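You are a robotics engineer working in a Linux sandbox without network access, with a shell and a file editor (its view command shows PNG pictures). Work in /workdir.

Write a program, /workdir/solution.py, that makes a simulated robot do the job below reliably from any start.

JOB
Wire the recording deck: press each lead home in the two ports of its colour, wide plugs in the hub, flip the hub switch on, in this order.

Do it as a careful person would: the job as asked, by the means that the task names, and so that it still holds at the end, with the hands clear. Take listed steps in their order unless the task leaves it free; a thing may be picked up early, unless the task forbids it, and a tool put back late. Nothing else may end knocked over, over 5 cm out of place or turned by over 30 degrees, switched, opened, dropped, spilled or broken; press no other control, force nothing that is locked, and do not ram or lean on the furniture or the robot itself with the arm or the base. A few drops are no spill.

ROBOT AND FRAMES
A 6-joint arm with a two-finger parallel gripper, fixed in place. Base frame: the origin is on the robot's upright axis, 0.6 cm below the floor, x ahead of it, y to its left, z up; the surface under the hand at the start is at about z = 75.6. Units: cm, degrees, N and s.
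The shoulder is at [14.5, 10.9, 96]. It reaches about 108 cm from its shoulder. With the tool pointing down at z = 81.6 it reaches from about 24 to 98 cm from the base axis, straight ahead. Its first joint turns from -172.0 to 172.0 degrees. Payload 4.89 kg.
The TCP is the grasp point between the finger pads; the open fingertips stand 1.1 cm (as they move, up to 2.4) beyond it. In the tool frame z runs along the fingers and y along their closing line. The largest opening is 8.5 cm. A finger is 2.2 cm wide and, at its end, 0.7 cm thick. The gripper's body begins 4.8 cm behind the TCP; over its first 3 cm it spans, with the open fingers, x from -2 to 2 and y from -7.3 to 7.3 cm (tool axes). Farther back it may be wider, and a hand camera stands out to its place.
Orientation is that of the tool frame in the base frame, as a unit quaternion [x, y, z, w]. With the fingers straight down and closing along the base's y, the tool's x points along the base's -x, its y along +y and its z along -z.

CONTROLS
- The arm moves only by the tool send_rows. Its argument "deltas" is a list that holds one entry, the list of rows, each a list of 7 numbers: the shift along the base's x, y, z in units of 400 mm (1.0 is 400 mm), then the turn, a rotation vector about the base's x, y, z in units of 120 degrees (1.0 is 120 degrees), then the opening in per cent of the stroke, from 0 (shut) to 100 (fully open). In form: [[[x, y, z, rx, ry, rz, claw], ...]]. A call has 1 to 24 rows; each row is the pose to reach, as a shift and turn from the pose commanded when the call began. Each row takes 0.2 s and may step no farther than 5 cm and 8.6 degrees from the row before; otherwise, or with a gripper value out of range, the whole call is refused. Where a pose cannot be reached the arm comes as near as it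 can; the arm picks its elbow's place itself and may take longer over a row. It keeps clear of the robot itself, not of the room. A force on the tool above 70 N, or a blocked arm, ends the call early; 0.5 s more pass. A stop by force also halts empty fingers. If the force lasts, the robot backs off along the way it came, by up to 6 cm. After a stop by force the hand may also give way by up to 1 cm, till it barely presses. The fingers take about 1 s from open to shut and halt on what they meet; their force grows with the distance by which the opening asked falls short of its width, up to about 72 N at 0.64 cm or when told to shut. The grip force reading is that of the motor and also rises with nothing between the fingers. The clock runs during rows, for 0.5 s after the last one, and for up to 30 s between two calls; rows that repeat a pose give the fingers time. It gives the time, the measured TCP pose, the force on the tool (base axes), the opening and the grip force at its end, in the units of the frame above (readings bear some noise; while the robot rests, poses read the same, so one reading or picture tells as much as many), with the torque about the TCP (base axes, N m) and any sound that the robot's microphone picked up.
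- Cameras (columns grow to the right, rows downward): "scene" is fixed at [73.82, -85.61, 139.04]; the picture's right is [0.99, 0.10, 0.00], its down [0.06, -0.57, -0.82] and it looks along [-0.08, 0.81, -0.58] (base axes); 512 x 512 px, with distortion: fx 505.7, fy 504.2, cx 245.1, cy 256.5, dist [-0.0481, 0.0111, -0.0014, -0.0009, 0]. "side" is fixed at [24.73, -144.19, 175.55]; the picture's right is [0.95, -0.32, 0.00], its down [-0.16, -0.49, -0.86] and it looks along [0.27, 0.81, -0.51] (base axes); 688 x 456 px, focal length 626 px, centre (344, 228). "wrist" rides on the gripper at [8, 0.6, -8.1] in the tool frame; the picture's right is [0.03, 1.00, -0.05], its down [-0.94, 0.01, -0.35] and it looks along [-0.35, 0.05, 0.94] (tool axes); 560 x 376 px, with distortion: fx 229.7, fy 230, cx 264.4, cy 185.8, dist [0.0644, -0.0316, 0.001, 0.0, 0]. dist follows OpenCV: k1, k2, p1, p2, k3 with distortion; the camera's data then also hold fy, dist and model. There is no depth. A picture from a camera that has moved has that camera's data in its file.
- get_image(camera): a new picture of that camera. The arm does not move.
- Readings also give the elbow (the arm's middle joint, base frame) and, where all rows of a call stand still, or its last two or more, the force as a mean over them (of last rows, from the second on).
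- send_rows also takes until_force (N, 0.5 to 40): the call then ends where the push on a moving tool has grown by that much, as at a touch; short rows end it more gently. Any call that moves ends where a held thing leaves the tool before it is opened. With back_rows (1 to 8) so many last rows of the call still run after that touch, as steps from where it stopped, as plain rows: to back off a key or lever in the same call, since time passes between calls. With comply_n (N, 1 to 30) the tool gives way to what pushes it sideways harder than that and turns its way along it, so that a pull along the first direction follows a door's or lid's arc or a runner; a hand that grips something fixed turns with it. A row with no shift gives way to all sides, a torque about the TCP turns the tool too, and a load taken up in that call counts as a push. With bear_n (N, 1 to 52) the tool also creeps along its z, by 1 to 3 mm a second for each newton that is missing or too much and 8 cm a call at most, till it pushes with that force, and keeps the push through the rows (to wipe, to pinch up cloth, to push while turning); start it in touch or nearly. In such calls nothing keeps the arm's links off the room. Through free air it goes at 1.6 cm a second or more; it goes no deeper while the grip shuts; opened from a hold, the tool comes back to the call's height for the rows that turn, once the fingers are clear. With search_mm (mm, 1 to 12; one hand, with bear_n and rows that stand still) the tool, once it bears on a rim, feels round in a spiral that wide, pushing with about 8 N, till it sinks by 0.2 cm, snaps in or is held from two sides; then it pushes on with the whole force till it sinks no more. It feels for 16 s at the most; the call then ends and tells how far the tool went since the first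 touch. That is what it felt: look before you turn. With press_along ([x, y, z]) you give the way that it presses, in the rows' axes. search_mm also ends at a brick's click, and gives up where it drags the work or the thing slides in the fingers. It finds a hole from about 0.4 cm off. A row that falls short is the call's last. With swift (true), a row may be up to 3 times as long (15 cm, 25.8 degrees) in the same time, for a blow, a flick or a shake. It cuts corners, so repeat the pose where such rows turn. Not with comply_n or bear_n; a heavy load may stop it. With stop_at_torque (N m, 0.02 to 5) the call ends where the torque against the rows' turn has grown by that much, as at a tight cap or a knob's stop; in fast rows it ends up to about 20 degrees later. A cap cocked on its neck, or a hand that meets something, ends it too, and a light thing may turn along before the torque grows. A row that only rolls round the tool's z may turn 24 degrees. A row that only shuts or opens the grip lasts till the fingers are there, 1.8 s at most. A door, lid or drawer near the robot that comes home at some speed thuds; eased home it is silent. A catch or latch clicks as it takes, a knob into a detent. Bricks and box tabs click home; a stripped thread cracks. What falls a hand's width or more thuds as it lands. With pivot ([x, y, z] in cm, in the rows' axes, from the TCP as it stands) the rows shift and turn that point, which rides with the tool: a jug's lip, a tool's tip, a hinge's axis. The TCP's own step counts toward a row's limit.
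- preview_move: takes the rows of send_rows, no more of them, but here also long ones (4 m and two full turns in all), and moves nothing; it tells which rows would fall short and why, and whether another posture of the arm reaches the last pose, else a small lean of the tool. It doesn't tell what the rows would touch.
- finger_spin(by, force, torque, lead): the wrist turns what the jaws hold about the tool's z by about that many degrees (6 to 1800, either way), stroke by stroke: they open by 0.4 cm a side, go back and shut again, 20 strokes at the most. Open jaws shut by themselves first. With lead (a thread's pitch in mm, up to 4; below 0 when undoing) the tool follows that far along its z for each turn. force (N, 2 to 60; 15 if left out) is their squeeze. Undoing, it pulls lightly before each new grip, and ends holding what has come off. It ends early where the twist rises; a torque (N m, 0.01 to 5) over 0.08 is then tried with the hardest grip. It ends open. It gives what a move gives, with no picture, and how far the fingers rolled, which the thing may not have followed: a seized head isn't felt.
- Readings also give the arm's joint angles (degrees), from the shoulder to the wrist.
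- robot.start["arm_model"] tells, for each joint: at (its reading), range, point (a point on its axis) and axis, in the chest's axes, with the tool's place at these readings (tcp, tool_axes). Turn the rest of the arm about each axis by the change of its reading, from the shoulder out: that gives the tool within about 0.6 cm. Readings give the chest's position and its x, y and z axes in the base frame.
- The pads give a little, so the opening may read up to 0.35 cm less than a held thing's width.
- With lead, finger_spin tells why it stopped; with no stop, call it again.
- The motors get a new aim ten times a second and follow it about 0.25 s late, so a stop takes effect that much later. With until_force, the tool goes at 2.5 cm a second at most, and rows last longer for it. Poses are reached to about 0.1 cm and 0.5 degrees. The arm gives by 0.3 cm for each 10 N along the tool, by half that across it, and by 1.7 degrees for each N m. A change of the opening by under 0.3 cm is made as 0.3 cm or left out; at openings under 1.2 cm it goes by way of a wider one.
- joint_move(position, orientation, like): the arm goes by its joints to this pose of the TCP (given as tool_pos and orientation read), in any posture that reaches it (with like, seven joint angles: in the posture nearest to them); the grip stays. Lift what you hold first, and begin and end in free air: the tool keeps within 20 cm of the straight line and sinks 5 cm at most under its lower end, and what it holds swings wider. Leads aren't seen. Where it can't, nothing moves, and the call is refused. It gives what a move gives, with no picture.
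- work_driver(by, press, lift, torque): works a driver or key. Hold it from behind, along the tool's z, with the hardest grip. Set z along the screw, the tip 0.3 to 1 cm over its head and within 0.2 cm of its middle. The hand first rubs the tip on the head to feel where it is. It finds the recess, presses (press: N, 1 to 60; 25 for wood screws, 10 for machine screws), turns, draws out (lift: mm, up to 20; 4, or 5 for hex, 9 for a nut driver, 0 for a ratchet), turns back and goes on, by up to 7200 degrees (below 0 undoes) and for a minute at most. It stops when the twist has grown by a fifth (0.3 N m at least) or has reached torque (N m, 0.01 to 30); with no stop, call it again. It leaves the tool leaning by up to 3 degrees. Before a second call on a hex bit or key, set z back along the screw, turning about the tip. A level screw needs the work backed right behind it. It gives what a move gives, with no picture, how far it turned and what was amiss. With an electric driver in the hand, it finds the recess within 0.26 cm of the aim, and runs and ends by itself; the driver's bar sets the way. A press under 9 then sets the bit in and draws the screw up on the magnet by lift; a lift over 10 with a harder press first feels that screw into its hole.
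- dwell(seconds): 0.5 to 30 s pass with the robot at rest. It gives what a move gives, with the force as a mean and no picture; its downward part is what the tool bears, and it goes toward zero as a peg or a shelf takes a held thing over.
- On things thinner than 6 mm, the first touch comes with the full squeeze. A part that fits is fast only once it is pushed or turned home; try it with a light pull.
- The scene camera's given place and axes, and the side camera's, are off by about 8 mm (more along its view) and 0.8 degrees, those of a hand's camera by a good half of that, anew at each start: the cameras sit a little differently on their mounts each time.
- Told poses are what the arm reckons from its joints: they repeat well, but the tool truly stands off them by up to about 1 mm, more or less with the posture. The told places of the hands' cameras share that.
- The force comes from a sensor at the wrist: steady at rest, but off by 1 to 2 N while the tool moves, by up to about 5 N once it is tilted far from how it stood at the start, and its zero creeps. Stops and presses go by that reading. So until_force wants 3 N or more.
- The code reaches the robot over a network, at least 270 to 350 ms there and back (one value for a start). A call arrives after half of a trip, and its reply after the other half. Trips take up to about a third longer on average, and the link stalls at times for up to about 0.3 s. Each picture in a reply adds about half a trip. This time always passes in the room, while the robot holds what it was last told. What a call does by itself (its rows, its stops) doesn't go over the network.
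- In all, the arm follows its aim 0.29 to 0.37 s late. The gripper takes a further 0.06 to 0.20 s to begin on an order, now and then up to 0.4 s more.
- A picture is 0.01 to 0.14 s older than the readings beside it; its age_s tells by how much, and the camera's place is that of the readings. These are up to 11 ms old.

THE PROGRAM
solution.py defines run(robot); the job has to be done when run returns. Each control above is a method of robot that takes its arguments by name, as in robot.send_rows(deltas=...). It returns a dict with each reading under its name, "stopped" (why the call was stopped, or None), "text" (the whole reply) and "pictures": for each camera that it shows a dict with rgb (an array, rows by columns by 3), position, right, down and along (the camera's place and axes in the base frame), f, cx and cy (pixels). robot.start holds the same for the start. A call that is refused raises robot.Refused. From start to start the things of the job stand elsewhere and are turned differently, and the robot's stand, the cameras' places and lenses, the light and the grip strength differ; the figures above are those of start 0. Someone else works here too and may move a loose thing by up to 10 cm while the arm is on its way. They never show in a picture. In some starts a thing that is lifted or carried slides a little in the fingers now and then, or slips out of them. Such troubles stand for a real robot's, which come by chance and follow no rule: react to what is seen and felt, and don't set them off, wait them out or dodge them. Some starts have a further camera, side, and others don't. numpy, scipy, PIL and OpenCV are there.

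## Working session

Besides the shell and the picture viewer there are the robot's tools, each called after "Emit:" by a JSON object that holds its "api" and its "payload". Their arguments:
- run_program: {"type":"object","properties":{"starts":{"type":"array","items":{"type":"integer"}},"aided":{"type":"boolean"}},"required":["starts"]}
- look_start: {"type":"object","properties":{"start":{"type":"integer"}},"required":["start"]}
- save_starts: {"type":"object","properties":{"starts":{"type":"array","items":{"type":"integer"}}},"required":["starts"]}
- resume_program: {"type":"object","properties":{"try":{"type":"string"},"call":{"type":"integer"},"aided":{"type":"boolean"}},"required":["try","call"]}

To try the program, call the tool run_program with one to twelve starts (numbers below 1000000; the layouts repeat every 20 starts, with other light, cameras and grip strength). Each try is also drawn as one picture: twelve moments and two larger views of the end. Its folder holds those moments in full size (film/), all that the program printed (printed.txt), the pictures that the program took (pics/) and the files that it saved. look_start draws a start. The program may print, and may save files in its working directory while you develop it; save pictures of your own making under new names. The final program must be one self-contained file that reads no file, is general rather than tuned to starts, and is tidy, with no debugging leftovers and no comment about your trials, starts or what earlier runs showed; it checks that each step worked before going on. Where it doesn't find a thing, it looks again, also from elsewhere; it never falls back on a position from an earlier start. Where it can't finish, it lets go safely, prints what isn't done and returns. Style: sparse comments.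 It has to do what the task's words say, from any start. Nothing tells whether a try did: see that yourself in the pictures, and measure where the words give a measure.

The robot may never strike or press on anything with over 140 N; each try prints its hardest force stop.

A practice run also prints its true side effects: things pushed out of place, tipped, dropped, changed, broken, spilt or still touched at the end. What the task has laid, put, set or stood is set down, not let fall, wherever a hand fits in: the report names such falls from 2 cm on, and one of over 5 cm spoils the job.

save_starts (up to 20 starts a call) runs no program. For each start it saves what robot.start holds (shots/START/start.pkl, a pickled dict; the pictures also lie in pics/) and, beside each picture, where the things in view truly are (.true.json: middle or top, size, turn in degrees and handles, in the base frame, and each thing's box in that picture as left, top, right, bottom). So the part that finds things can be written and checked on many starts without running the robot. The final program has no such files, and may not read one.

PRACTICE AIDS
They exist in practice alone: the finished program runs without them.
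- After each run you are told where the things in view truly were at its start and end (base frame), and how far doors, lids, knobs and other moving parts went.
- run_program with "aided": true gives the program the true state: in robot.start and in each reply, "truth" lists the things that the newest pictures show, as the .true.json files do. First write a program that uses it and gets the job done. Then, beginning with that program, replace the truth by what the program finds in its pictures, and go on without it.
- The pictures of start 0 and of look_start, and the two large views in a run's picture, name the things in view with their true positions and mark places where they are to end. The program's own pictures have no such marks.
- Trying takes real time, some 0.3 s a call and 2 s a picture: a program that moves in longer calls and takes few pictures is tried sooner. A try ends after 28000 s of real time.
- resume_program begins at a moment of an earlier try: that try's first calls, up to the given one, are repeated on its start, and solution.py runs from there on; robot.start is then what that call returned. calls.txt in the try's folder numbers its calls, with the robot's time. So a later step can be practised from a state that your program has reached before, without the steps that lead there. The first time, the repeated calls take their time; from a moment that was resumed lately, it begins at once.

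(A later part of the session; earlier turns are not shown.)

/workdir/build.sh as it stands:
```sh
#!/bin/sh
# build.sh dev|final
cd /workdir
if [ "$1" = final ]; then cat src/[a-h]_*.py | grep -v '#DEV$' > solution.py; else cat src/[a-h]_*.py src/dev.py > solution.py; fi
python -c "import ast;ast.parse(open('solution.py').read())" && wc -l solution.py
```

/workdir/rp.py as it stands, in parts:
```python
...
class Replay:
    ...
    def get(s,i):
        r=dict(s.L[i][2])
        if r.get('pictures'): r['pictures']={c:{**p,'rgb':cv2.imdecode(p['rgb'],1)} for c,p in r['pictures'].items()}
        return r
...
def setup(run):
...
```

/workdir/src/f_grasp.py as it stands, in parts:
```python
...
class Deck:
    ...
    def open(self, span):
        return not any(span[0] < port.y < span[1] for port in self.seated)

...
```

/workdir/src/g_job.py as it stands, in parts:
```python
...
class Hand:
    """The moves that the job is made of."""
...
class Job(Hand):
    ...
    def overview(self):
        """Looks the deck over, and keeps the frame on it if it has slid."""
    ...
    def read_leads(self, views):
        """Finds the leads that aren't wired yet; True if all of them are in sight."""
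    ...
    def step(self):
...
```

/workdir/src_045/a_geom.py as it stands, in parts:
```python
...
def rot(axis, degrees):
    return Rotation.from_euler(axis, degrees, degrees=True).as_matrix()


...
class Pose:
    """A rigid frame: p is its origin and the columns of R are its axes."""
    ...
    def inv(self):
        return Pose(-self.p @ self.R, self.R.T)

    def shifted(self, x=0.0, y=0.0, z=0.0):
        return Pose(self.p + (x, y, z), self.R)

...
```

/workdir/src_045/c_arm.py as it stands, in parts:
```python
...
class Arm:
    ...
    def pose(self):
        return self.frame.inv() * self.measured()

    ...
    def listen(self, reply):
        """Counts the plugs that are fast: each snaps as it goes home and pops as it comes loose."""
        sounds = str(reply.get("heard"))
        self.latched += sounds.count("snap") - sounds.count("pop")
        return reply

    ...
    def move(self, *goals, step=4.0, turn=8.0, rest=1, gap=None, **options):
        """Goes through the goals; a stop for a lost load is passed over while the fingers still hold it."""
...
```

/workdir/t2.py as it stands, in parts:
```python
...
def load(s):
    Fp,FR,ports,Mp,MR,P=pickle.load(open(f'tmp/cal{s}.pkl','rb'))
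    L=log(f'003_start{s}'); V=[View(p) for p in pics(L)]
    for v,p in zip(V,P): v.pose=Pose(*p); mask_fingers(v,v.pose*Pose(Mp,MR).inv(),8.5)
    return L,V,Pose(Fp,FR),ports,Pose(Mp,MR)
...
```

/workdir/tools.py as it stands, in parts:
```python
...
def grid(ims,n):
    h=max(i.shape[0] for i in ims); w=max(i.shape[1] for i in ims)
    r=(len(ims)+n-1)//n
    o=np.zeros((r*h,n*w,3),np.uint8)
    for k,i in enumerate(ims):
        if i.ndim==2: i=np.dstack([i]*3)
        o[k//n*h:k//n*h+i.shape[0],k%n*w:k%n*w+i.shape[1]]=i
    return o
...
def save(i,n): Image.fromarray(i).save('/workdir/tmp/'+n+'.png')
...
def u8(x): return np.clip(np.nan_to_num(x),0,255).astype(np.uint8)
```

```bash
cd /workdir && cat tq.py; grep -n -E "^round|^  -> " runs/049_start47/notes.txt | cut -c1-90 | sed -n 1,60p
```

```text
from rp import *
def show(run,c0,c1,y=None):
    L=log(run); t=open(f'runs/{run}/notes.txt').read()
    m=re.search(r'frame \[(.*?)\] (\S+)',t); F=Pose([float(x) for x in m[1].split()],rot('z',float(m[2])))
    z=None; print('==',run,c0)
    for i in range(c0,c1):
        n,k,r=L[i]
        if 'tool_pos' not in r or n!='send_rows': continue
        P=F.inv()*Pose(r['tool_pos'],Rotation.from_quat(r['orientation']).as_matrix())
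        f=np.array(r.get('mean force',r['force']))@F.R; q=np.array(r['wrist_torque'])@F.R*100
        if r['opening']>2 or r['gripper_force']<5: continue
        if P.p[0]<-6: z=(f,q); continue
        if z is None: z=(0*f,0*q)
        f=f-z[0]; q=q-z[1]; mouth=P((0,0,1.9))+(2.0,0,0)
        print(i,P.p,Rotation.from_matrix(P.R@TOOL_DOWN.T).as_euler('xyz',degrees=True).round(1),'F',f.round(1),'M',(q+np.cross(P.p-mouth,f)).round(0),r['opening'],r.get('heard',''))
if __name__=='__main__':
    for a in sys.argv[1:]:
        run,c0,c1=a.split(':'); show(run,int(c0),int(c1))
7:round 0 call 45 t 68 seated 0 latched 0 slid -0.0 0.0
9:  -> move green [-25.5  24.5]
17:round 1 call 76 t 155 seated 0 latched 0 slid -0.0 0.0
19:  -> move blue [-25.  -25.5]
26:round 2 call 107 t 235 seated 0 latched 0 slid -0.0 0.0
28:  -> move orange [-22.5 -25.5]
35:round 3 call 139 t 313 seated 0 latched 0 slid 0.0 0.0
37:  -> move white [-25. -12.]
44:round 4 call 171 t 390 seated 0 latched 0 slid 0.0 0.0
48:  -> move green [-25.   11.5]
55:round 5 call 203 t 467 seated 0 latched 0 slid 0.0 0.0
59:  -> wide green to 8.5
71:round 6 call 237 t 530 seated 1 latched 1 slid 0.0 0.0
74:  -> narrow green to 14.5
85:round 7 call 270 t 591 seated 2 latched 2 slid 0.0 0.0
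90:  -> move white [-23.5  -8. ]
97:round 8 call 302 t 674 seated 2 latched 2 slid 0.0 0.0
102:  -> narrow white to -14.5
115:round 9 call 337 t 739 seated 3 latched 3 slid 0.0 0.0
119:  -> wide white to -8.5
134:round 10 call 378 t 819 seated 4 latched 4 slid 0.0 0.0
139:  -> round orange to -5.1
152:round 11 call 413 t 890 seated 5 latched 5 slid 0.0 0.0
156:  -> round orange to -20.5
171:round 12 call 451 t 961 seated 6 latched 5 slid 0.0 0.0
174:  -> again orange -20.5 -0.78
184:round 13 call 482 t 1016 seated 6 latched 6 slid 0.0 0.0
189:  -> move yellow [-25.   23.5]
196:round 14 call 512 t 1094 seated 6 latched 6 slid 0.0 0.0
201:  -> move yellow [-25.5  20.5]
208:round 15 call 545 t 1178 seated 6 latched 6 slid 0.0 0.0
213:  -> move yellow [-25.   24.5]
220:round 16 call 575 t 1260 seated 6 latched 6 slid 0.0 0.0
225:  -> move yellow [-25.5  19. ]
232:round 17 call 605 t 1340 seated 6 latched 6 slid 0.0 0.0
237:  -> narrow yellow to 21.0
261:round 18 call 659 t 1459 seated 7 latched 7 slid 0.1 0.7
266:  -> wide yellow to 5.1
279:round 19 call 694 t 1527 seated 8 latched 8 slid 0.1 0.7
284:  -> move red [-24.5  -0.5]
291:round 20 call 726 t 1611 seated 8 latched 8 slid 0.1 0.7
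296:  -> move red [-25.5   3.5]
303:round 21 call 757 t 1691 seated 8 latched 8 slid 0.1 0.7
308:  -> narrow red to 27.5
337:round 22 call 819 t 1834 seated 8 latched 8 slid 0.2 1.8
341:  -> round blue to -27.2
353:round 23 call 853 t 1895 seated 9 latched 9 slid 0.2 1.8
357:  -> round blue to -1.7
370:round 24 call 891 t 1974 seated 10 latched 10 slid 0.2 1.8
375:  -> wide red to 1.7
387:round 25 call 925 t 2038 seated 11 latched 11 slid 0.2 1.8
391:  -> narrow red to 27.5
419:round 26 call 983 t 2172 seated 11 latched 11 slid 0.2 2.8
420:  -> draw back 8.5 [0.19 1.52 2.85]
423:round 27 call 1002 t 2208 seated 11 latched 11 slid 0.1 2.7
424:  -> draw back 8.5 [0.14 1.41 2.69]
427:round 28 call 1021 t 2244 seated 11 latched 11 slid -0.1 2.4
428:  -> draw back 8.5 [-0.15  1.13  2.41]
431:round 29 call 1040 t 2279 seated 11 latched 11 slid -0.2 2.1
435:  -> narrow red to 27.5
```

```bash
cd /workdir && python tq.py 049_start47:237:270 049_start47:302:337 049_start47:451:482 049_start47:605:659 049_start47:757:819 049_start47:925:983 2>&1 | cut -c1-150
```

```text
== 049_start47 237
248 [-3.19 14.49  4.67] [ 0.4 -7.5 -0.1] F [-0.1 -0.8 -0.2] M [21. -4.  7.] 1.27 
249 [-2.71 14.5   4.61] [ 0.3 -7.3 -0.2] F [-1.7 -1.  -0.5] M [19.  5.  5.] 1.27 
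250 [-2.53 14.49  4.6 ] [ 0.1 -7.2 -0.2] F [-6.2 -1.7  0.4] M [24.  1. 11.] 1.27 
251 [-2.83 14.48  4.62] [ 0.2 -7.5 -0.1] F [ 0.5 -1.1  0.2] M [31. 11.  7.] 1.27 
252 [-1.96 14.45  4.61] [ 0.1 -7.  -0.1] F [-10.4  -2.2   1.3] M [27. -7.  6.] 1.27 snap
253 [-1.96 14.45  4.61] [ 0.1 -7.  -0.1] F [-0.7 -1.5 -0.6] M [31. -8.  7.] 1.27 
== 049_start47 302
313 [ -3.27 -14.45   4.55] [-0.  -9.2  0.1] F [-0.   1.   0.5] M [-23.   0.  -4.] 1.27 
314 [ -2.72 -14.46   4.59] [-0.  -9.2  0.1] F [ 0.  -0.2 -0.3] M [-1. -4.  1.] 1.27 
315 [ -2.41 -14.49   4.58] [-0.  -9.2  0.1] F [ 0.5  0.  -0.3] M [-5.  7. -0.] 1.27 
316 [ -2.19 -14.52   4.47] [-0.  -8.8  0. ] F [-3.2  0.5 -1.1] M [-12.   3.  -2.] 1.27 
317 [ -2.09 -14.48   4.51] [-0.  -8.6  0. ] F [-8.9  0.6 -0.9] M [-14.  -5.  -4.] 1.27 
318 [ -2.5  -14.42   4.59] [ 0.1 -9.2  0. ] F [ 0.1  0.2 -0. ] M [-7.  6. -1.] 1.27 
319 [ -1.5  -14.53   4.51] [-0.1 -8.8 -0.1] F [-5.1 -1.  -1.5] M [-13.  -4.  -5.] 1.27 snap
320 [ -1.5  -14.53   4.51] [-0.1 -8.8 -0.1] F [-1.4  1.   0.1] M [-16. -10.  -6.] 1.27 
== 049_start47 451
456 [ -2.94 -20.54   4.45] [ 0.1 -7.8  0.2] F [-0.2 -0.5  1.6] M [9. 2. 1.] 1.21 
457 [ -2.93 -20.54   4.46] [ 0.1 -7.6  0.2] F [-3.9 -0.5  2.4] M [12.  5.  2.] 1.21 
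458 [ -2.72 -20.54   4.44] [ 0.1 -7.5  0.2] F [-6.  -0.3  2.6] M [-3.  2. -3.] 1.21 
459 [ -2.61 -20.58   4.46] [ 0.1 -7.2  0.2] F [-10.9   0.5   3.3] M [ 1.  7. -0.] 1.21 
460 [ -2.83 -20.59   4.43] [ 0.2 -8.2  0.3] F [5.8 1.2 0.6] M [ 6. 19. -1.] 1.21 
461 [ -2.47 -20.57   4.44] [ 0.4 -7.   0.3] F [-21.4   1.8   5.1] M [4. 2. 2.] 1.21 
462 [ -2.45 -20.57   4.43] [ 0.3 -7.1  0.3] F [-21.3   2.    5.1] M [4. 1. 2.] 1.21 
463 [ -5.17 -20.63   4.48] [ 0.1 -7.8  0.2] F [ 0.6 -0.6  0.9] M [7. 9. 1.] 1.21 
464 [ -2.04 -20.57   4.37] [ 0.3 -7.1  0.3] F [-14.    3.    3.6] M [-2.  0. -2.] 1.21 snap
465 [ -2.04 -20.57   4.37] [ 0.3 -7.2  0.3] F [-0.9  0.2  1.3] M [ 6. -5. -0.] 1.21 
== 049_start47 605
616 [-3.33 21.01  4.73] [ 0.3 -7.9 -0.1] F [-0.5  0.3 -0.2] M [-5. -5.  0.] 1.27 
617 [-2.8  21.03  4.73] [ 0.3 -7.9 -0.1] F [-1.1  0.7  0.8] M [-8. -5. -3.] 1.27 
618 [-2.64 21.05  4.74] [ 0.4 -7.7 -0.1] F [-5.5  0.3  1.6] M [-4. -7. -1.] 1.27 
619 [-2.85 21.09  4.76] [ 0.3 -7.9 -0.1] F [-0.2 -0.2  0.3] M [6. 1. 2.] 1.27 
620 [-2.45 21.12  4.8 ] [ 0.2 -6.8  0.1] F [-23.5  -1.3   6.8] M [ 1. 13.  7.] 1.27 
621 [-2.45 21.12  4.79] [ 0.2 -6.8  0.1] F [-23.4  -1.5   6.8] M [ 5. 10.  7.] 1.27 
622 [-5.13 21.14  4.8 ] [ 0.3 -7.9 -0.1] F [-0.1  0.4 -0. ] M [-5. -2.  0.] 1.27 
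623 [-2.39 21.15  4.59] [ 0.1 -6.3  0.2] F [-26.5  -1.8   3.7] M [-3. 21.  6.] 1.27 
624 [-2.39 21.15  4.59] [ 0.1 -6.3  0.2] F [-26.5  -1.9   3.6] M [-5. 21.  5.] 1.27 
625 [-4.   21.2   4.76] [ 0.3 -7.9 -0.1] F [0.3 0.3 0. ] M [-1.  8. -3.] 1.27 
626 [-2.36 21.18  4.62] [ 0.1 -6.3  0.3] F [-25.7  -0.6   2.7] M [-4. 11.  6.] 1.27 
627 [-2.36 21.18  4.62] [ 0.1 -6.3  0.3] F [-25.7  -0.3   2.6] M [-6.  6.  5.] 1.27 
628 [-5.15 21.19  4.75] [ 0.2 -7.8  0.1] F [ 0.1 -0.6  0.8] M [12.  8.  1.] 1.27 
629 [-2.2  21.24  4.61] [ 0.  -6.5  0.2] F [-20.9  -0.9   1.6] M [-8.  4.  3.] 1.27 
630 [-2.19 21.24  4.61] [ 0.  -6.5  0.2] F [-20.9  -1.    1.4] M [-3.  6.  3.] 1.27 
631 [-3.04 21.25  4.75] [ 0.2 -7.8  0. ] F [ 0.6  0.4 -0. ] M [-2.  8. -5.] 1.27 
632 [-1.94 21.37  4.69] [ 0.1 -6.7  0.2] F [-18.5   0.2   2.7] M [-1.  5. -1.] 1.27 
633 [-1.91 21.4   4.7 ] [ 0.  -6.2  0.2] F [-3.9 -1.4 -0.1] M [  9. -14.   0.] 1.27 
634 [-3.69 21.43  4.68] [ 0.  -6.3  0.2] F [0.4 0.2 0.1] M [ 0.  9. -0.] 1.27 
637 [-3.33 20.92  4.79] [ 0.2 -8.  -0.3] F [-0.7  0.1  0.5] M [ 3. -6.  2.] 1.27 
638 [-1.66 21.01  4.63] [-1.  -7.3 -0.2] F [-7.8 -0.9 -0.4] M [ 9. 12. -8.] 1.27 
639 [-1.67 20.99  4.62] [-0.1 -7.6 -0.3] F [-7.8 -7.9 -8.1] M [ 5. -3.  1.] 1.27 
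640 [-1.81 21.05  4.6 ] [-0.1 -8.1 -0.8] F [ 0.3 -6.7 -9. ] M [  7. -10.   0.] 1.27 
641 [-1.26 21.02  4.63] [-0.4 -7.2 -0.7] F [-18.9  -7.9  -4. ] M [12.  1. 22.] 1.27 snap
642 [-1.25 21.04  4.64] [-0.7 -7.2 -0.8] F [-5.7 -5.7 -6.7] M [10. -8.  8.] 1.27 
== 049_start47 757
772 [-3.77 27.17  6.5 ] [ 0.9 -8.2 -0.4] F [ 0.5 -0.7  0.3] M [ 5. 10.  2.] 1.27 
773 [-2.91 27.36  4.58] [ 4.8 -8.  -1.2] F [0.4 0.5 0.5] M [-12.  10.  -1.] 1.27 
774 [-2.47 27.29  4.54] [ 4.8 -7.8 -1.2] F [-0.6 -0.1 -0.9] M [-2. 14.  1.] 1.27 
775 [-2.24 27.36  4.52] [ 4.7 -7.7 -1.2] F [-5.  -0.7 -0.6] M [-0. 13. -0.] 1.27 
776 [-2.49 27.34  4.54] [ 4.8 -8.  -1.2] F [-0.7  0.2 -0.1] M [-9. -8. -4.] 1.27 
777 [-2.02 27.33  4.56] [ 4.3 -6.9 -1.1] F [-21.2  -2.5   3.8] M [-29.  15.  -3.] 1.27 
778 [-2.02 27.33  4.56] [ 4.3 -6.9 -1.1] F [-21.2  -2.5   3.5] M [-10.  15.  -2.] 1.27 
779 [-4.77 27.35  4.55] [ 4.8 -8.  -1.2] F [-0.5  0.3 -0.1] M [ -3. -10.  -3.] 1.27 
780 [-1.97 27.33  4.55] [ 4.6 -6.7 -1.1] F [-25.2  -2.4   3.4] M [-4. -6. -2.] 1.27 
781 [-1.97 27.33  4.55] [ 4.5 -6.7 -1.1] F [-24.9  -2.2   3.4] M [-25.  -8.  -4.] 1.27 
782 [-3.71 27.34  4.59] [ 4.8 -8.  -1.2] F [-0.   0.5  0.3] M [-9.  5. -2.] 1.27 
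783 [-1.95 27.34  4.46] [ 4.5 -6.6 -1.1] F [-25.   -0.3   2.7] M [-19.   7.  -7.] 1.27 
784 [-1.94 27.34  4.46] [ 4.5 -6.6 -1.1] F [-24.9  -0.4   2.8] M [-22.   9.  -7.] 1.27 
785 [-4.77 27.35  4.56] [ 4.8 -8.  -1.2] F [ 0.5  0.4 -0.3] M [-8.  4. -3.] 1.27 
786 [-1.75 27.34  4.28] [ 4.6 -6.7 -1.1] F [-15.9   1.   -2.5] M [-11.  -8. -10.] 1.27 
787 [-1.75 27.34  4.28] [ 4.6 -6.8 -1. ] F [-15.9   1.3  -2.6] M [-16.  -7.  -8.] 1.27 
788 [-2.48 27.29  4.59] [ 4.8 -8.  -1.2] F [-0.   0.6 -0.5] M [-13.   6.  -0.] 1.27 
789 [-1.1  27.4   4.39] [ 4.8 -7.2 -1.1] F [-10.1   2.6  -1.3] M [-12.   5.  -6.] 1.27 
790 [-1.1  27.38  4.38] [ 4.8 -7.3 -1.1] F [-0.2  0.6  0.3] M [-13.   4.  -2.] 1.27 
791 [-2.87 27.39  4.41] [ 4.8 -7.3 -1.1] F [0.9 0.6 0.6] M [-10.  20.  -3.] 1.27 
794 [-4.22 27.04  6.56] [ 0.1 -7.3 -0.9] F [-0.4 -2.3  0.7] M [ 21. -13.   5.] 1.27 
795 [-3.09 27.36  4.55] [ 6.3 -6.8 -1.6] F [-0.  -0.8  0.1] M [12. -4.  4.] 1.27 
796 [-0.93 27.39  4.29] [ 4.  -4.8 -1.3] F [-7.3 -1.   1.8] M [  4. -18.   0.] 1.27 
797 [-0.94 27.39  4.29] [ 4.  -4.8 -1.3] F [-2.6 -0.2  0.3] M [  3. -16.  -2.] 1.27 
798 [-2.72 27.43  4.34] [ 4.2 -4.9 -1.3] F [-0.   0.1  0.1] M [ 2. -4. -1.] 1.27 
== 049_start47 925
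936 [-2.95 27.04  6.52] [ 0.2 -8.  -1.7] F [ 0.4 -0.1 -0.7] M [-1.  5.  0.] 1.27 
937 [-1.59 27.4   4.67] [ 6.3 -8.4 -2.5] F [0.2 1.4 0.3] M [-25.   4.  -5.] 1.27 
938 [-1.   27.38  4.57] [ 6.3 -8.1 -2.5] F [-1.3  0.3 -2.2] M [-6.  2.  1.] 1.27 
939 [-0.83 27.4   4.56] [ 6.3 -8.1 -2.5] F [-4.4  0.4 -3. ] M [-7. -1.  0.] 1.27 
940 [-1.06 27.44  4.7 ] [ 6.4 -8.4 -2.5] F [-0.1  0.6 -1.2] M [-11.   1.  -0.] 1.27 
941 [-0.56 27.47  4.63] [ 6.6 -7.2 -2.4] F [-20.1  -0.5   3. ] M [-3. -7.  5.] 1.27 
942 [-0.56 27.47  4.63] [ 6.6 -7.2 -2.4] F [-20.   -0.6   2.8] M [-1. -7.  4.] 1.27 
943 [-3.31 27.59  4.72] [ 6.7 -8.2 -2.7] F [ 0.   0.3 -0.8] M [-9. -0. -4.] 1.27 
944 [-0.53 27.56  4.49] [ 6.5 -6.8 -2.4] F [-23.8  -1.1   1.6] M [-10.  -3.   4.] 1.27 
945 [-0.53 27.56  4.49] [ 6.5 -6.8 -2.4] F [-23.8  -1.1   1.5] M [-5. -7.  4.] 1.27 
946 [-2.22 27.63  4.68] [ 6.7 -8.2 -2.7] F [-0.   0.9 -0.6] M [-19.  -3.  -2.] 1.27 
947 [-0.49 27.6   4.52] [ 6.5 -6.9 -2.5] F [-23.5  -1.6   1.3] M [-17.  -4.  -0.] 1.27 
948 [-0.49 27.6   4.52] [ 6.5 -6.9 -2.5] F [-23.6  -1.7   1.2] M [-17.  -4.   0.] 1.27 
949 [-3.32 27.77  4.63] [ 6.7 -8.2 -2.7] F [-0.2  0.7 -0.2] M [-17.  -3.  -4.] 1.27 
950 [-0.28 27.63  4.49] [ 6.6 -7.1 -2.5] F [-16.3   0.5  -1. ] M [-11.  -9.  -2.] 1.27 
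951 [-0.28 27.63  4.49] [ 6.6 -7.1 -2.5] F [-16.3   0.6  -0.9] M [-14.  -9.  -4.] 1.27 
952 [-1.03 27.68  4.69] [ 6.7 -8.2 -2.7] F [-0.1  0.7 -0.6] M [-15.   3.  -2.] 1.27 
953 [ 0.29 27.72  4.57] [ 6.7 -7.4 -2.5] F [-12.6   1.5  -0.7] M [-20.  -6.  -6.] 1.27 
954 [ 0.29 27.69  4.63] [ 6.6 -7.4 -2.6] F [-0.7  0.5 -0.3] M [-15.  -7.  -3.] 1.27 
955 [-1.49 27.8   4.68] [ 6.8 -7.3 -2.6] F [ 0.6 -1.8 -0.5] M [15.  2.  1.] 1.27 
958 [-2.86 27.07  6.63] [ 0.4 -8.5 -1.4] F [ 0.1 -0.6  0.2] M [ 1. -5. -1.] 1.27 
959 [-1.52 27.39  4.59] [ 6.2 -7.6 -2.9] F [-0.4  1.3 -0.2] M [-22. -11.  -2.] 1.27 
960 [ 0.56 27.28  4.53] [ 5.2 -6.8 -2.2] F [-7.2  0.3 -0.3] M [ 9. 10. 30.] 1.27 
961 [ 0.55 27.29  4.53] [ 5.3 -6.8 -2.2] F [-4.9 13.9 -7.5] M [-18.  -2.  -3.] 1.27 
962 [-0.93 26.83  5.03] [ 4.7 -7.7 -2.7] F [-0.2  0.4 -0. ] M [-8. -9.  1.] 1.27 
```

```bash
cd /workdir && cat > src/x18.py <<'E'
def push2(self, port, home):
    arm = self.arm
    latched = arm.latched
    own = f'{port.kind.name} {port.colour} plug'
    def track():
        r = arm.listen(arm.robot.get_image(camera='wrist'))
        for q in r['truth']:
            if q['name'] == own: return f"{arm.frame.inv()(q['centre']) - (0, port.y, 0)} yaw {(q['yaw'] - arm.frame.yaw) % 180 - 90:.0f} tilt {q['tilt'] - 90}"
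    def trial(y, z, roll=0, pitch=0, yaw=0):
        tip = Pose((0.4, port.y, 2.4))
        o = (tip * Pose(R=rot('x', roll) @ rot('y', pitch) @ rot('z', yaw)) * tip.inv() * home).shifted(0, y, z)
        arm.move(o.shifted(-1.2), step=0.5, rest=3); z0 = arm.force
        out = []
        for x in (-0.6, -0.4, -0.2, 0, 0.15, 0.3):
            arm.move(o.shifted(x), step=0.2, rest=2)
            p, f = arm.pose.p - o.p, arm.force - z0
            out.append(f'{p[0]:.2f}:{-f[0]:.0f}({f[1]:.0f},{f[2]:.0f})')
            if arm.latched > latched or -f[0] > 19: break
        print(f'y{y:+.2f} z{z:+.2f} r{roll} p{pitch} w{yaw}', ' '.join(out), (arm.pose.p - home.p)[1:], 'SNAP' if arm.latched > latched else '----', track(), flush=True)
        arm.move(o.shifted(-1.3), step=0.3, rest=1)
        if arm.latched > latched: arm.move(o.shifted(-1.8), step=0.3, rest=2)
        if arm.latched > latched: raise LookupError
    for a in [(0, 0), (0, -0.08), (0, -0.16), (0, -0.24), (0, -0.32), (0, 0.08), (0, 0.16), (0, 0), (0.08, 0), (0.16, 0), (-0.08, 0), (-0.16, 0), (0.08, -0.12), (0.16, -0.12), (-0.08, -0.12), (-0.16, -0.12), (0, 0), (0, -0.12)]:
        trial(*a)
    raise LookupError
Hand.push = push2
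def experiment(job):
    job.read_leads(job.overview()); job.step()
E
python mkres.py x18 1 049_start47:605
```

```text
1941 solution.py
```

Emit:
{"api": "resume_program", "payload": {"try": "049_start47", "call": 604, "aided": true}}

```text
start 47: the program ran to its end; ended at 1643 s after 182 calls; force stops 0; side effects: rd yellow b is still touched; picture: runs/050_start47/film.png
truly, at the start (base frame, cm): red lead middle [63.4, 5.5, 76.1]; wide red plug middle [75.0, 4.0, 76.1], turned -107.0 degrees; narrow red plug middle [72.6, 2.3, 76.1], turned -84.0 degrees; yellow lead middle [64.3, 35.6, 75.9]; wide yellow plug middle [73.7, 33.2, 76.1], turned -149.0 degrees; narrow yellow plug middle [73.6, 28.7, 76.1], turned -124.0 degrees; green lead middle [58.6, -19.6, 75.9]; wide green plug middle [69.3, -15.8, 76.1], turned -92.0 degrees; narrow green plug middle [68.3, -22.0, 76.1], turned -45.0 degrees; white lead middle [63.1, 10.0, 76.0]; wide white plug middle [74.1, 13.4, 76.1], turned -70.0 degrees; narrow white plug middle [73.3, 10.4, 76.1], turned -89.0 degrees; orange lead middle [59.4, -4.4, 75.9]; round orange plug middle [70.9, -3.1, 76.2], turned -100.0 degrees; round orange plug middle [68.7, -9.4, 76.2], turned -139.0 degrees; blue lead middle [64.0, 18.1, 75.9]
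truly, at the end (base frame, cm): red lead middle [58.8, 15.4, 76.0]; wide red plug middle [63.6, 5.7, 76.1], turned 26.0 degrees; narrow red plug middle [61.7, 5.1, 76.1], turned 14.0 degrees; yellow lead middle [64.4, 31.5, 76.6]; wide yellow plug middle [70.0, 21.6, 76.1], turned 52.0 degrees; narrow yellow plug middle [74.4, 28.5, 78.0], turned 93.0 degrees; green lead middle [66.1, 16.0, 77.4]; wide green plug middle [76.6, 15.8, 78.1], turned 98.0 degrees; narrow green plug middle [76.2, 21.9, 78.1], turned 92.0 degrees; white lead middle [67.2, -5.5, 77.2]; wide white plug middle [77.6, -1.1, 78.1], turned -86.0 degrees; narrow white plug middle [77.9, -7.1, 78.1], turned -87.0 degrees; orange lead middle [67.6, -6.7, 77.3]; round orange plug middle [77.7, 2.3, 78.1], turned -86.0 degrees; round orange plug middle [78.6, -13.0, 78.1], turned -87.0 degrees; blue lead middle [62.2, -19.1, 75.9]
) -0.46:5(0,3) -0.41:10(-0,4) -0.28:14(-1,5) -0.24:16(-1,6) -0.17:18(-2,6) [-0.02 -0.01] ---- [-1.68 -0.02  2.48] yaw -0 tilt -1
y+0.00 z-0.24 r0 p0 w0 -0.58:0(0,-1) -0.50:6(1,0) -0.48:12(0,1) -0.47:16(-0,2) -0.46:20(-1,3) [ 0.01 -0.25] ---- [-1.98  0.    2.28] yaw -0 tilt -1
y+0.00 z-0.32 r0 p0 w0 -0.54:1(0,0) -0.51:6(0,1) -0.49:10(-1,2) -0.47:18(-1,4) -0.47:23(-2,6) [ 0.   -0.26] ---- [-1.98  0.    2.28] yaw -0 tilt -1
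y+0.00 z+0.08 r0 p0 w0 -0.59:1(-1,-1) -0.48:4(0,-2) -0.40:8(-1,-1) -0.35:12(-1,0) -0.23:14(-1,1) -0.19:17(-2,1) [-0.01 -0.01] ---- [-1.68 -0.02  2.48] yaw -0 tilt -1
y+0.00 z+0.16 r0 p0 w0 -0.55:1(0,-0) -0.51:5(-0,0) -0.49:9(-1,2) -0.47:17(-2,4) -0.24:11(-1,-0) -0.19:16(-2,2) [-0.    0.02] ---- [-1.68 -0.02  2.48] yaw -0 tilt -2
y+0.00 z+0.00 r0 p0 w0 -0.57:1(-1,-0) -0.43:4(0,1) -0.38:8(-1,1) -0.33:13(-2,3) -0.24:14(-1,3) -0.19:17(-2,3) [-0.01  0.01] ---- [-1.68 -0.02  2.48] yaw -0 tilt -2
y+0.08 z+0.00 r0 p0 w0 -0.57:2(0,0) -0.47:5(-0,0) -0.45:10(-1,2) -0.38:13(-2,2) -0.30:18(-3,3) -0.17:19(-4,3) [0.   0.02] ---- [-1.68 -0.02  2.48] yaw -0 tilt -2
y+0.16 z+0.00 r0 p0 w0 -0.52:1(-1,1) -0.45:3(-0,1) -0.43:9(-2,3) -0.42:15(-1,5) -0.41:20(-1,6) [0.19 0.01] ---- [-1.87  0.2   2.48] yaw 1 tilt -2
y-0.08 z+0.00 r0 p0 w0 -0.59:0(0,-0) -0.42:4(0,1) -0.35:8(-0,1) -0.30:12(-1,2) -0.21:13(1,3) -0.16:17(-1,4) [-0.02  0.01] ---- [-1.68 -0.02  2.48] yaw -0 tilt -2
y-0.16 z+0.00 r0 p0 w0 -0.55:1(0,1) -0.41:4(1,2) -0.38:8(-0,2) -0.29:12(-1,3) -0.22:13(1,4) -0.13:16(-0,4) [-0.05  0.02] ---- [-1.59 -0.12  2.48] yaw 1 tilt -1
y+0.08 z-0.12 r0 p0 w0 -0.55:0(0,1) -0.44:3(-0,1) -0.43:10(-1,3) -0.41:15(-0,4) -0.40:20(-1,5) [ 0.13 -0.07] ---- [-1.87  0.1   2.48] yaw 1 tilt -2
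y+0.16 z-0.12 r0 p0 w0 -0.53:0(1,-1) -0.45:3(0,-1) -0.43:10(-1,1) -0.42:15(-0,2) -0.41:20(-1,3) [ 0.22 -0.07] ---- [-1.87  0.2   2.48] yaw 1 tilt -2
y-0.08 z-0.12 r0 p0 w0 -0.63:3(-0,2) -0.42:6(0,2) -0.37:9(1,4) -0.28:13(-1,5) -0.19:14(-1,6) -0.14:18(-3,6) [-0.02 -0.02] ---- [-1.68 -0.02  2.48] yaw -0 tilt -1
y-0.16 z-0.12 r0 p0 w0 -0.59:0(0,0) -0.41:3(0,2) -0.36:8(-0,4) -0.30:11(1,4) -0.18:12(-0,5) -0.13:15(-0,5) [-0.05  0.  ] ---- [-1.59 -0.12  2.48] yaw 1 tilt -1
y+0.00 z+0.00 r0 p0 w0 -0.58:1(-0,0) -0.45:5(-0,1) -0.40:9(-1,2) -0.37:14(-2,2) -0.34:18(-3,3) -0.16:17(-3,3) [-0.01  0.02] ---- [-1.68 -0.02  2.48] yaw -0 tilt -1
y+0.00 z-0.12 r0 p0 w0 -0.57:0(-0,1) -0.41:3(0,2) -0.38:9(-1,5) -0.36:13(-2,6) -0.34:18(-2,7) -0.14:17(-3,6) [-0.01  0.01] ---- [-1.58 -0.02  2.48] yaw -0 tilt -1
EXC
```

```bash
cd /workdir; cat runs/050_start47/printed.txt | cut -c1-200 | head -5; tail -12 runs/050_start47/notes.txt | head -5; grep -E "held|grasp" runs/050_start47/notes.txt
```

```text
y+0.00 z+0.00 r0 p0 w0 -0.60:2(0,-2) -0.48:5(0,-1) -0.40:9(-0,0) -0.36:13(-1,1) -0.26:15(-0,2) -0.16:18(-1,2) [-0.04 -0.02] ---- [-1.68 -0.02  2.48] yaw -0 tilt -1
y+0.00 z-0.08 r0 p0 w0 -0.57:3(-1,2) -0.49:5(-1,1) -0.41:9(-1,2) -0.35:13(-1,3) -0.30:16(-2,4) -0.16:18(-1,6) [-0.02 -0.02] ---- [-1.68 -0.02  2.48] yaw -0 tilt -1
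y+0.00 z-0.16 r0 p0 w0 -0.62:3(-0,2) -0.46:5(0,3) -0.41:10(-0,4) -0.28:14(-1,5) -0.24:16(-1,6) -0.17:18(-2,6) [-0.02 -0.01] ---- [-1.68 -0.02  2.48] yaw -0 tilt -1
y+0.00 z-0.24 r0 p0 w0 -0.58:0(0,-1) -0.50:6(1,0) -0.48:12(0,1) -0.47:16(-0,2) -0.46:20(-1,3) [ 0.01 -0.25] ---- [-1.98  0.    2.28] yaw -0 tilt -1
y+0.00 z-0.32 r0 p0 w0 -0.54:1(0,0) -0.51:6(0,1) -0.49:10(-1,2) -0.47:18(-1,4) -0.47:23(-2,6) [ 0.   -0.26] ---- [-1.98  0.    2.28] yaw -0 tilt -1
  File "solution.py", line 1713, in step
    done = self.advance(lead, any(touch(lead, other) > 0.5 for other in leads if other is not lead))
  File "solution.py", line 1700, in advance
    if self.wire(plug, port, grasp):
       ~~~~~~~~~^^^^^^^^^^^^^^^^^^^
   wide [-8.78 14.97  0.45] 16 score 0.91 grasp 0.4 cost 0.4
   narrow [-8.21 17.87  0.45] 13 score 0.86 grasp 0.1 cost 0.1
   grasp cost 0.05 firm True body True gap 2.14 [-0.45  0.1   0.22] skew 0 lean 8 z 0.45 true [-0.07  0.    0.03] 180 tilt 90
   held [ 0.07  0.01 -0.  ] pitch 0.7 score 0.69 kept 0.66 true [-0.15 -0.08  0.11] -179 tilt 90
    if self.wire(plug, port, grasp):
```

```bash
cd /workdir && cat rp.py; ls runs/049_start47 | head -20; ls runs/049_start47/film; python - <<'E'
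import json
t=json.load(open([f for f in __import__('glob').glob('/workdir/shots/7/pics/*scene*.true.json')][0]))
for q in (t if isinstance(t,list) else t.get('things',t)): print(q)
E
```

```text
from tools import *
import sys,time,glob
class Stop(Exception): pass
class Replay:
    class Refused(Exception): pass
    def __init__(s,run,upto=10**9):
        s.L=log(run); s.start=s.L[0][2]; s.i=0; s.upto=upto
    def get(s,i):
        r=dict(s.L[i][2])
        if r.get('pictures'): r['pictures']={c:{**p,'rgb':cv2.imdecode(p['rgb'],1)} for c,p in r['pictures'].items()}
        return r
    def __getattr__(s,name):
        def call(**kw):
            s.i+=1
            if s.i>s.upto or s.i>=len(s.L): raise Stop
            assert s.L[s.i][0]==name,(s.i,name,s.L[s.i][0])
            return s.get(s.i)
        return call
exec(open('/workdir/solution.py').read())
_D['notes']=sys.stdout; _D['save']=False
def sheet(run,kind,n,lo=0,hi=10**9,scale=1,every=1):
    fs=[f for f in sorted(glob.glob(f'/workdir/runs/{run}/d*.jpg')) if any(k in f for k in kind.split()) and lo<=int(f.split('/')[-1][1:5])<=hi][::every]
    ims=[]
    for f in fs:
        im=np.array(Image.open(f)); im=cv2.resize(im,None,fx=scale,fy=scale,interpolation=cv2.INTER_AREA)
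        if 'round' not in f: cv2.putText(im,f.split('/')[-1][1:5],(3,12),0,.4,(255,255,255))
        ims.append(im)
    return grid(ims,n)
import os,re
def setup(run):
    R=Replay(run); arm=Arm.__new__(Arm); arm.latched=0; arm.cast=0; c=f'/workdir/runs/{run}/cal.pkl'
    C=pickle.load(open(c,'rb')); arm.mount_fix=Pose(*C['fix']); arm.told_mount=Pose(*C['told']); NV=7 if int(run[:3])>15 else 4
    ports=[Port(k,LEADS[k][int(abs(y)>HUB_HALF)],y) for k,y in C['ports']]
    deck=Deck(Pose(),ports)
    def view(i):
        n,p,Rm,seated=[f for f in C['frames'] if f[0]<=i+2*NV-2][-1]
        deck.frame=arm.frame=Pose(p,Rm); deck.seated={ports[k] for k in seated}
        r=R.get(i); v=View(r['pictures']['wrist']); arm.reply=[x[2] for x in R.L[:i] if 'opening' in x[2]][-1]; v.gap=arm.reply['opening']; return arm.place(v)
    rounds=[int(x) for x in re.findall(r'round \d+ call (\d+)',open(f'/workdir/runs/{run}/notes.txt').read())]
    view.all=lambda c:[view(i) for i in range(c-2*NV+2,c+1,2)]
    return R,arm,deck,view,rounds
def stack(*ims):
    o=np.zeros((sum(i.shape[0] for i in ims),max(i.shape[1] for i in ims),3),np.uint8); y=0
    for i in ims: o[y:y+i.shape[0],:i.shape[1]]=i; y+=i.shape[0]
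    return o
def from_pics(run,call):
    """views of a round from the pics folder (no log needed)"""
    C=pickle.load(open(f'/workdir/runs/{run}/cal.pkl','rb')); arm=Arm.__new__(Arm); arm.latched=0; arm.cast=0; arm.mount_fix=Pose(*C['fix']); arm.told_mount=Pose(*C['told'])
    ports=[Port(k,LEADS[k][int(abs(y)>HUB_HALF)],y) for k,y in C['ports']]
    n,p,Rm,seated=[f for f in C['frames'] if f[0]==call][0]; arm.frame=Pose(p,Rm); deck=Deck(arm.frame,ports); deck.seated={ports[k] for k in seated}
    t=int(re.search(rf'call {call} t (\d+)',open(f'/workdir/runs/{run}/notes.txt').read())[1])
    fs=sorted([(int(os.path.basename(f).split('_')[0]),f) for f in glob.glob(f'/workdir/runs/{run}/pics/*_wrist.png')]); vs=[]
    for _,f in [x for x in fs if x[0]<=t+1][-7:]:
        v=View({**json.load(open(f[:-3]+'json')),'rgb':np.array(Image.open(f))[...,:3]}); v.gap=8.5; vs.append(arm.place(v))
    return arm,deck,vs
cal.pkl
calls.txt
d0045_round.jpg
d0047_grasp.jpg
d0076_round.jpg
d0078_grasp.jpg
d0107_round.jpg
d0109_grasp.jpg
d0139_round.jpg
d0141_grasp.jpg
d0171_round.jpg
d0173_grasp.jpg
d0203_round.jpg
d0206_grasp.jpg
d0213_held.jpg
d0237_round.jpg
d0240_grasp.jpg
d0247_held.jpg
d0270_round.jpg
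d0272_grasp.jpg
00_0s.png
01_50s.png
02_140s.png
03_244s.png
04_506s.png
05_787s.png
06_1079s.png
07_1337s.png
08_1841s.png
09_2269s.png
10_2945s.png
11_3107s.png
{'name': 'red lead', 'centre': [63.4, 5.6, 76.1], 'corners': [[73.0, 4.6, 76.1], [56.9, 9.1, 76.3], [55.9, 6.5, 76.2], [70.8, 2.1, 76.1]], 'top_z': 76.3, 'box': [256, 271, 329, 328]}
{'name': 'wide red plug', 'centre': [75.0, 4.0, 76.1], 'size': [1.7, 0.9, 4.4], 'yaw': -107.0, 'tilt': 90, 'foot_top_z': [75.7, 76.6], 'box': [327, 320, 348, 338]}
{'name': 'narrow red plug', 'centre': [72.7, 2.2, 76.1], 'size': [1.3, 0.9, 4.2], 'yaw': -85.0, 'tilt': 90, 'foot_top_z': [75.7, 76.6], 'box': [312, 325, 333, 336]}
{'name': 'yellow lead', 'centre': [64.3, 35.6, 75.9], 'corners': [[72.6, 34.8, 76.1], [58.0, 39.2, 75.8], [56.9, 36.0, 75.9], [72.0, 29.8, 76.1]], 'top_z': 76.2, 'box': [319, 183, 381, 231]}
{'name': 'wide yellow plug', 'centre': [73.7, 33.1, 76.1], 'size': [1.7, 0.9, 4.4], 'yaw': -147.0, 'tilt': 90, 'foot_top_z': [75.7, 76.6], 'box': [378, 216, 388, 233]}
{'name': 'narrow yellow plug', 'centre': [73.6, 28.7, 76.1], 'size': [1.3, 0.9, 4.2], 'yaw': -126.0, 'tilt': 90, 'foot_top_z': [75.7, 76.6], 'box': [369, 230, 382, 246]}
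{'name': 'green lead', 'centre': [58.6, -19.6, 75.9], 'corners': [[67.3, -15.7, 76.1], [51.5, -17.5, 75.8], [51.3, -21.2, 75.8], [66.7, -23.6, 76.2]], 'top_z': 76.2, 'box': [160, 364, 252, 436]}
{'name': 'wide green plug', 'centre': [69.3, -15.7, 76.1], 'size': [1.7, 0.9, 4.4], 'yaw': -90.0, 'tilt': 90, 'foot_top_z': [75.7, 76.6], 'box': [251, 394, 275, 411]}
{'name': 'narrow green plug', 'centre': [68.4, -22.0, 76.1], 'size': [1.3, 0.9, 4.2], 'yaw': -46.0, 'tilt': 90, 'foot_top_z': [75.7, 76.6], 'box': [228, 424, 253, 436]}
{'name': 'white lead', 'centre': [62.9, 10.0, 76.0], 'corners': [[71.3, 10.4, 76.1], [72.0, 12.4, 76.1], [55.6, 9.7, 75.9], [56.1, 6.5, 75.9]], 'top_z': 76.2, 'box': [255, 266, 339, 296]}
{'name': 'wide white plug', 'centre': [73.9, 13.0, 76.1], 'size': [1.7, 0.9, 4.4], 'yaw': -73.0, 'tilt': 90, 'foot_top_z': [75.7, 76.6], 'box': [339, 286, 360, 297]}
{'name': 'narrow white plug', 'centre': [73.2, 10.4, 76.1], 'size': [1.3, 0.9, 4.2], 'yaw': -89.0, 'tilt': 90, 'foot_top_z': [75.7, 76.6], 'box': [331, 294, 352, 305]}
{'name': 'orange lead', 'centre': [59.4, -4.4, 75.9], 'corners': [[68.7, -2.7, 76.2], [52.4, -2.7, 75.9], [52.1, -6.0, 75.9], [67.3, -7.8, 76.2]], 'top_z': 76.3, 'box': [208, 305, 292, 359]}
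{'name': 'round orange plug', 'centre': [70.9, -3.1, 76.2], 'size': [1.2, 1.1, 4.9], 'yaw': -100.0, 'tilt': 90, 'foot_top_z': [75.7, 76.8], 'box': [291, 340, 312, 356]}
{'name': 'round orange plug', 'centre': [68.8, -9.4, 76.2], 'size': [1.2, 1.1, 4.9], 'yaw': -138.0, 'tilt': 90, 'foot_top_z': [75.7, 76.8], 'box': [272, 358, 280, 384]}
{'name': 'blue lead', 'centre': [64.9, 17.5, 75.9], 'corners': [[73.6, 19.4, 76.2], [72.3, 23.3, 76.2], [57.3, 15.7, 75.9], [59.0, 12.9, 75.9]], 'top_z': 76.3, 'box': [280, 248, 361, 269]}
```

View /workdir/runs/050_start47/film.png

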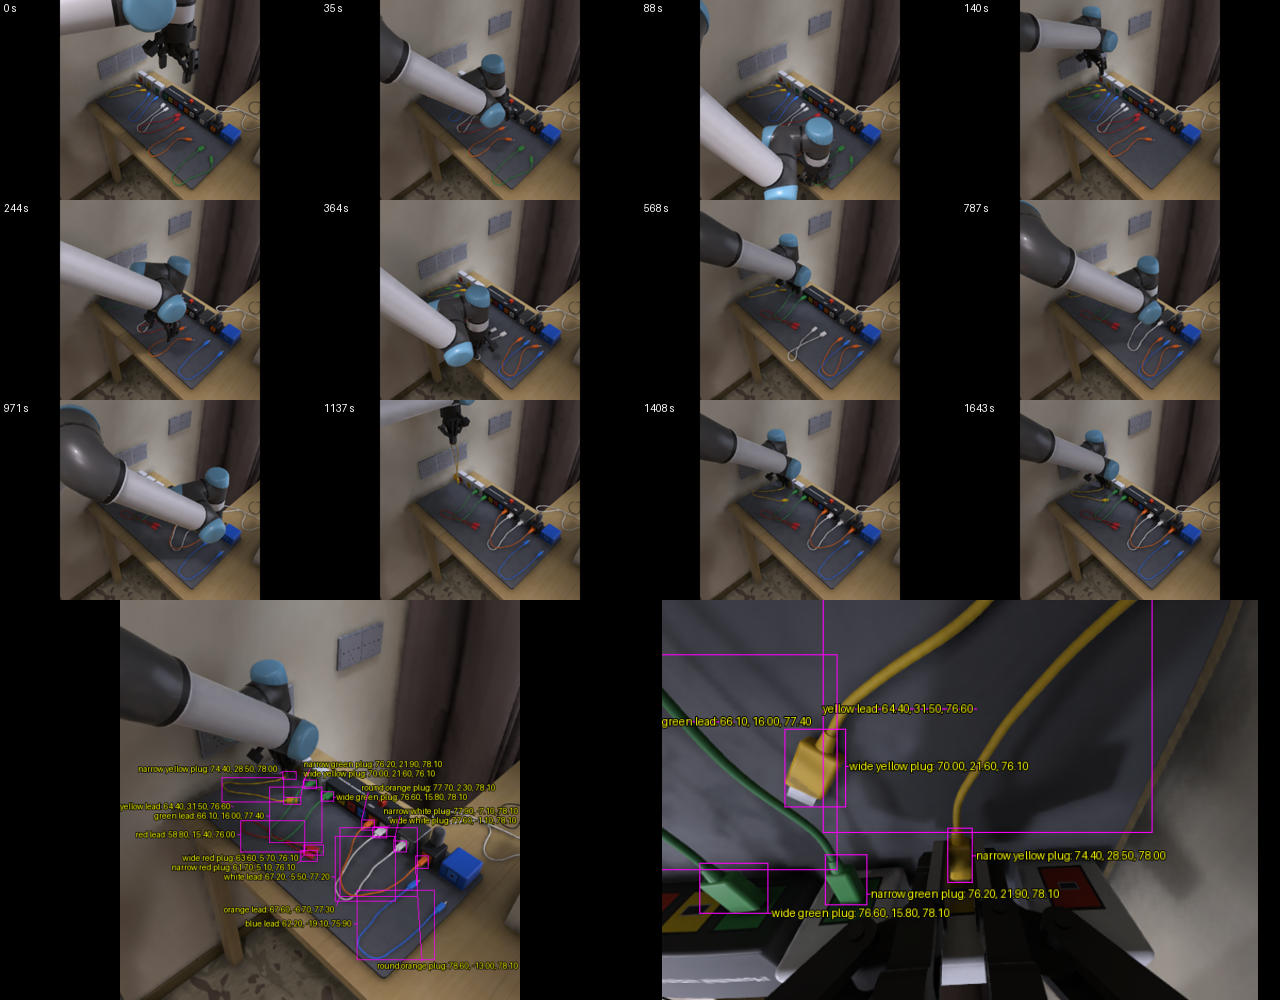

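```bash
cd /workdir && cat > t20.py <<'E'
from rp import *
R,arm,deck,view,rounds=setup('049_start41')
idx=[i for i,(n,k,r) in enumerate(R.L) if 'wrist' in r.get('pictures',{}) and i>rounds[-1]]
print(idx,rounds[-1])
ims=[]
first=[i for i,(n,k,r) in enumerate(R.L) if 'wrist' in r.get('pictures',{}) and 0<i<rounds[0]-14]
print(first)
for i in first[:1]+first[-4:]+first[1:3]+idx[:1]:
    ims.append(R.get(i)['pictures']['wrist']['rgb'])
save(u8(grid(ims,2)*1.5),'a')
E
python t20.py
```

```text
[726, 728, 736, 738, 746, 748] 724
[3, 5, 7, 9, 11, 13, 15, 17, 19, 21, 23, 25, 27, 29]
```

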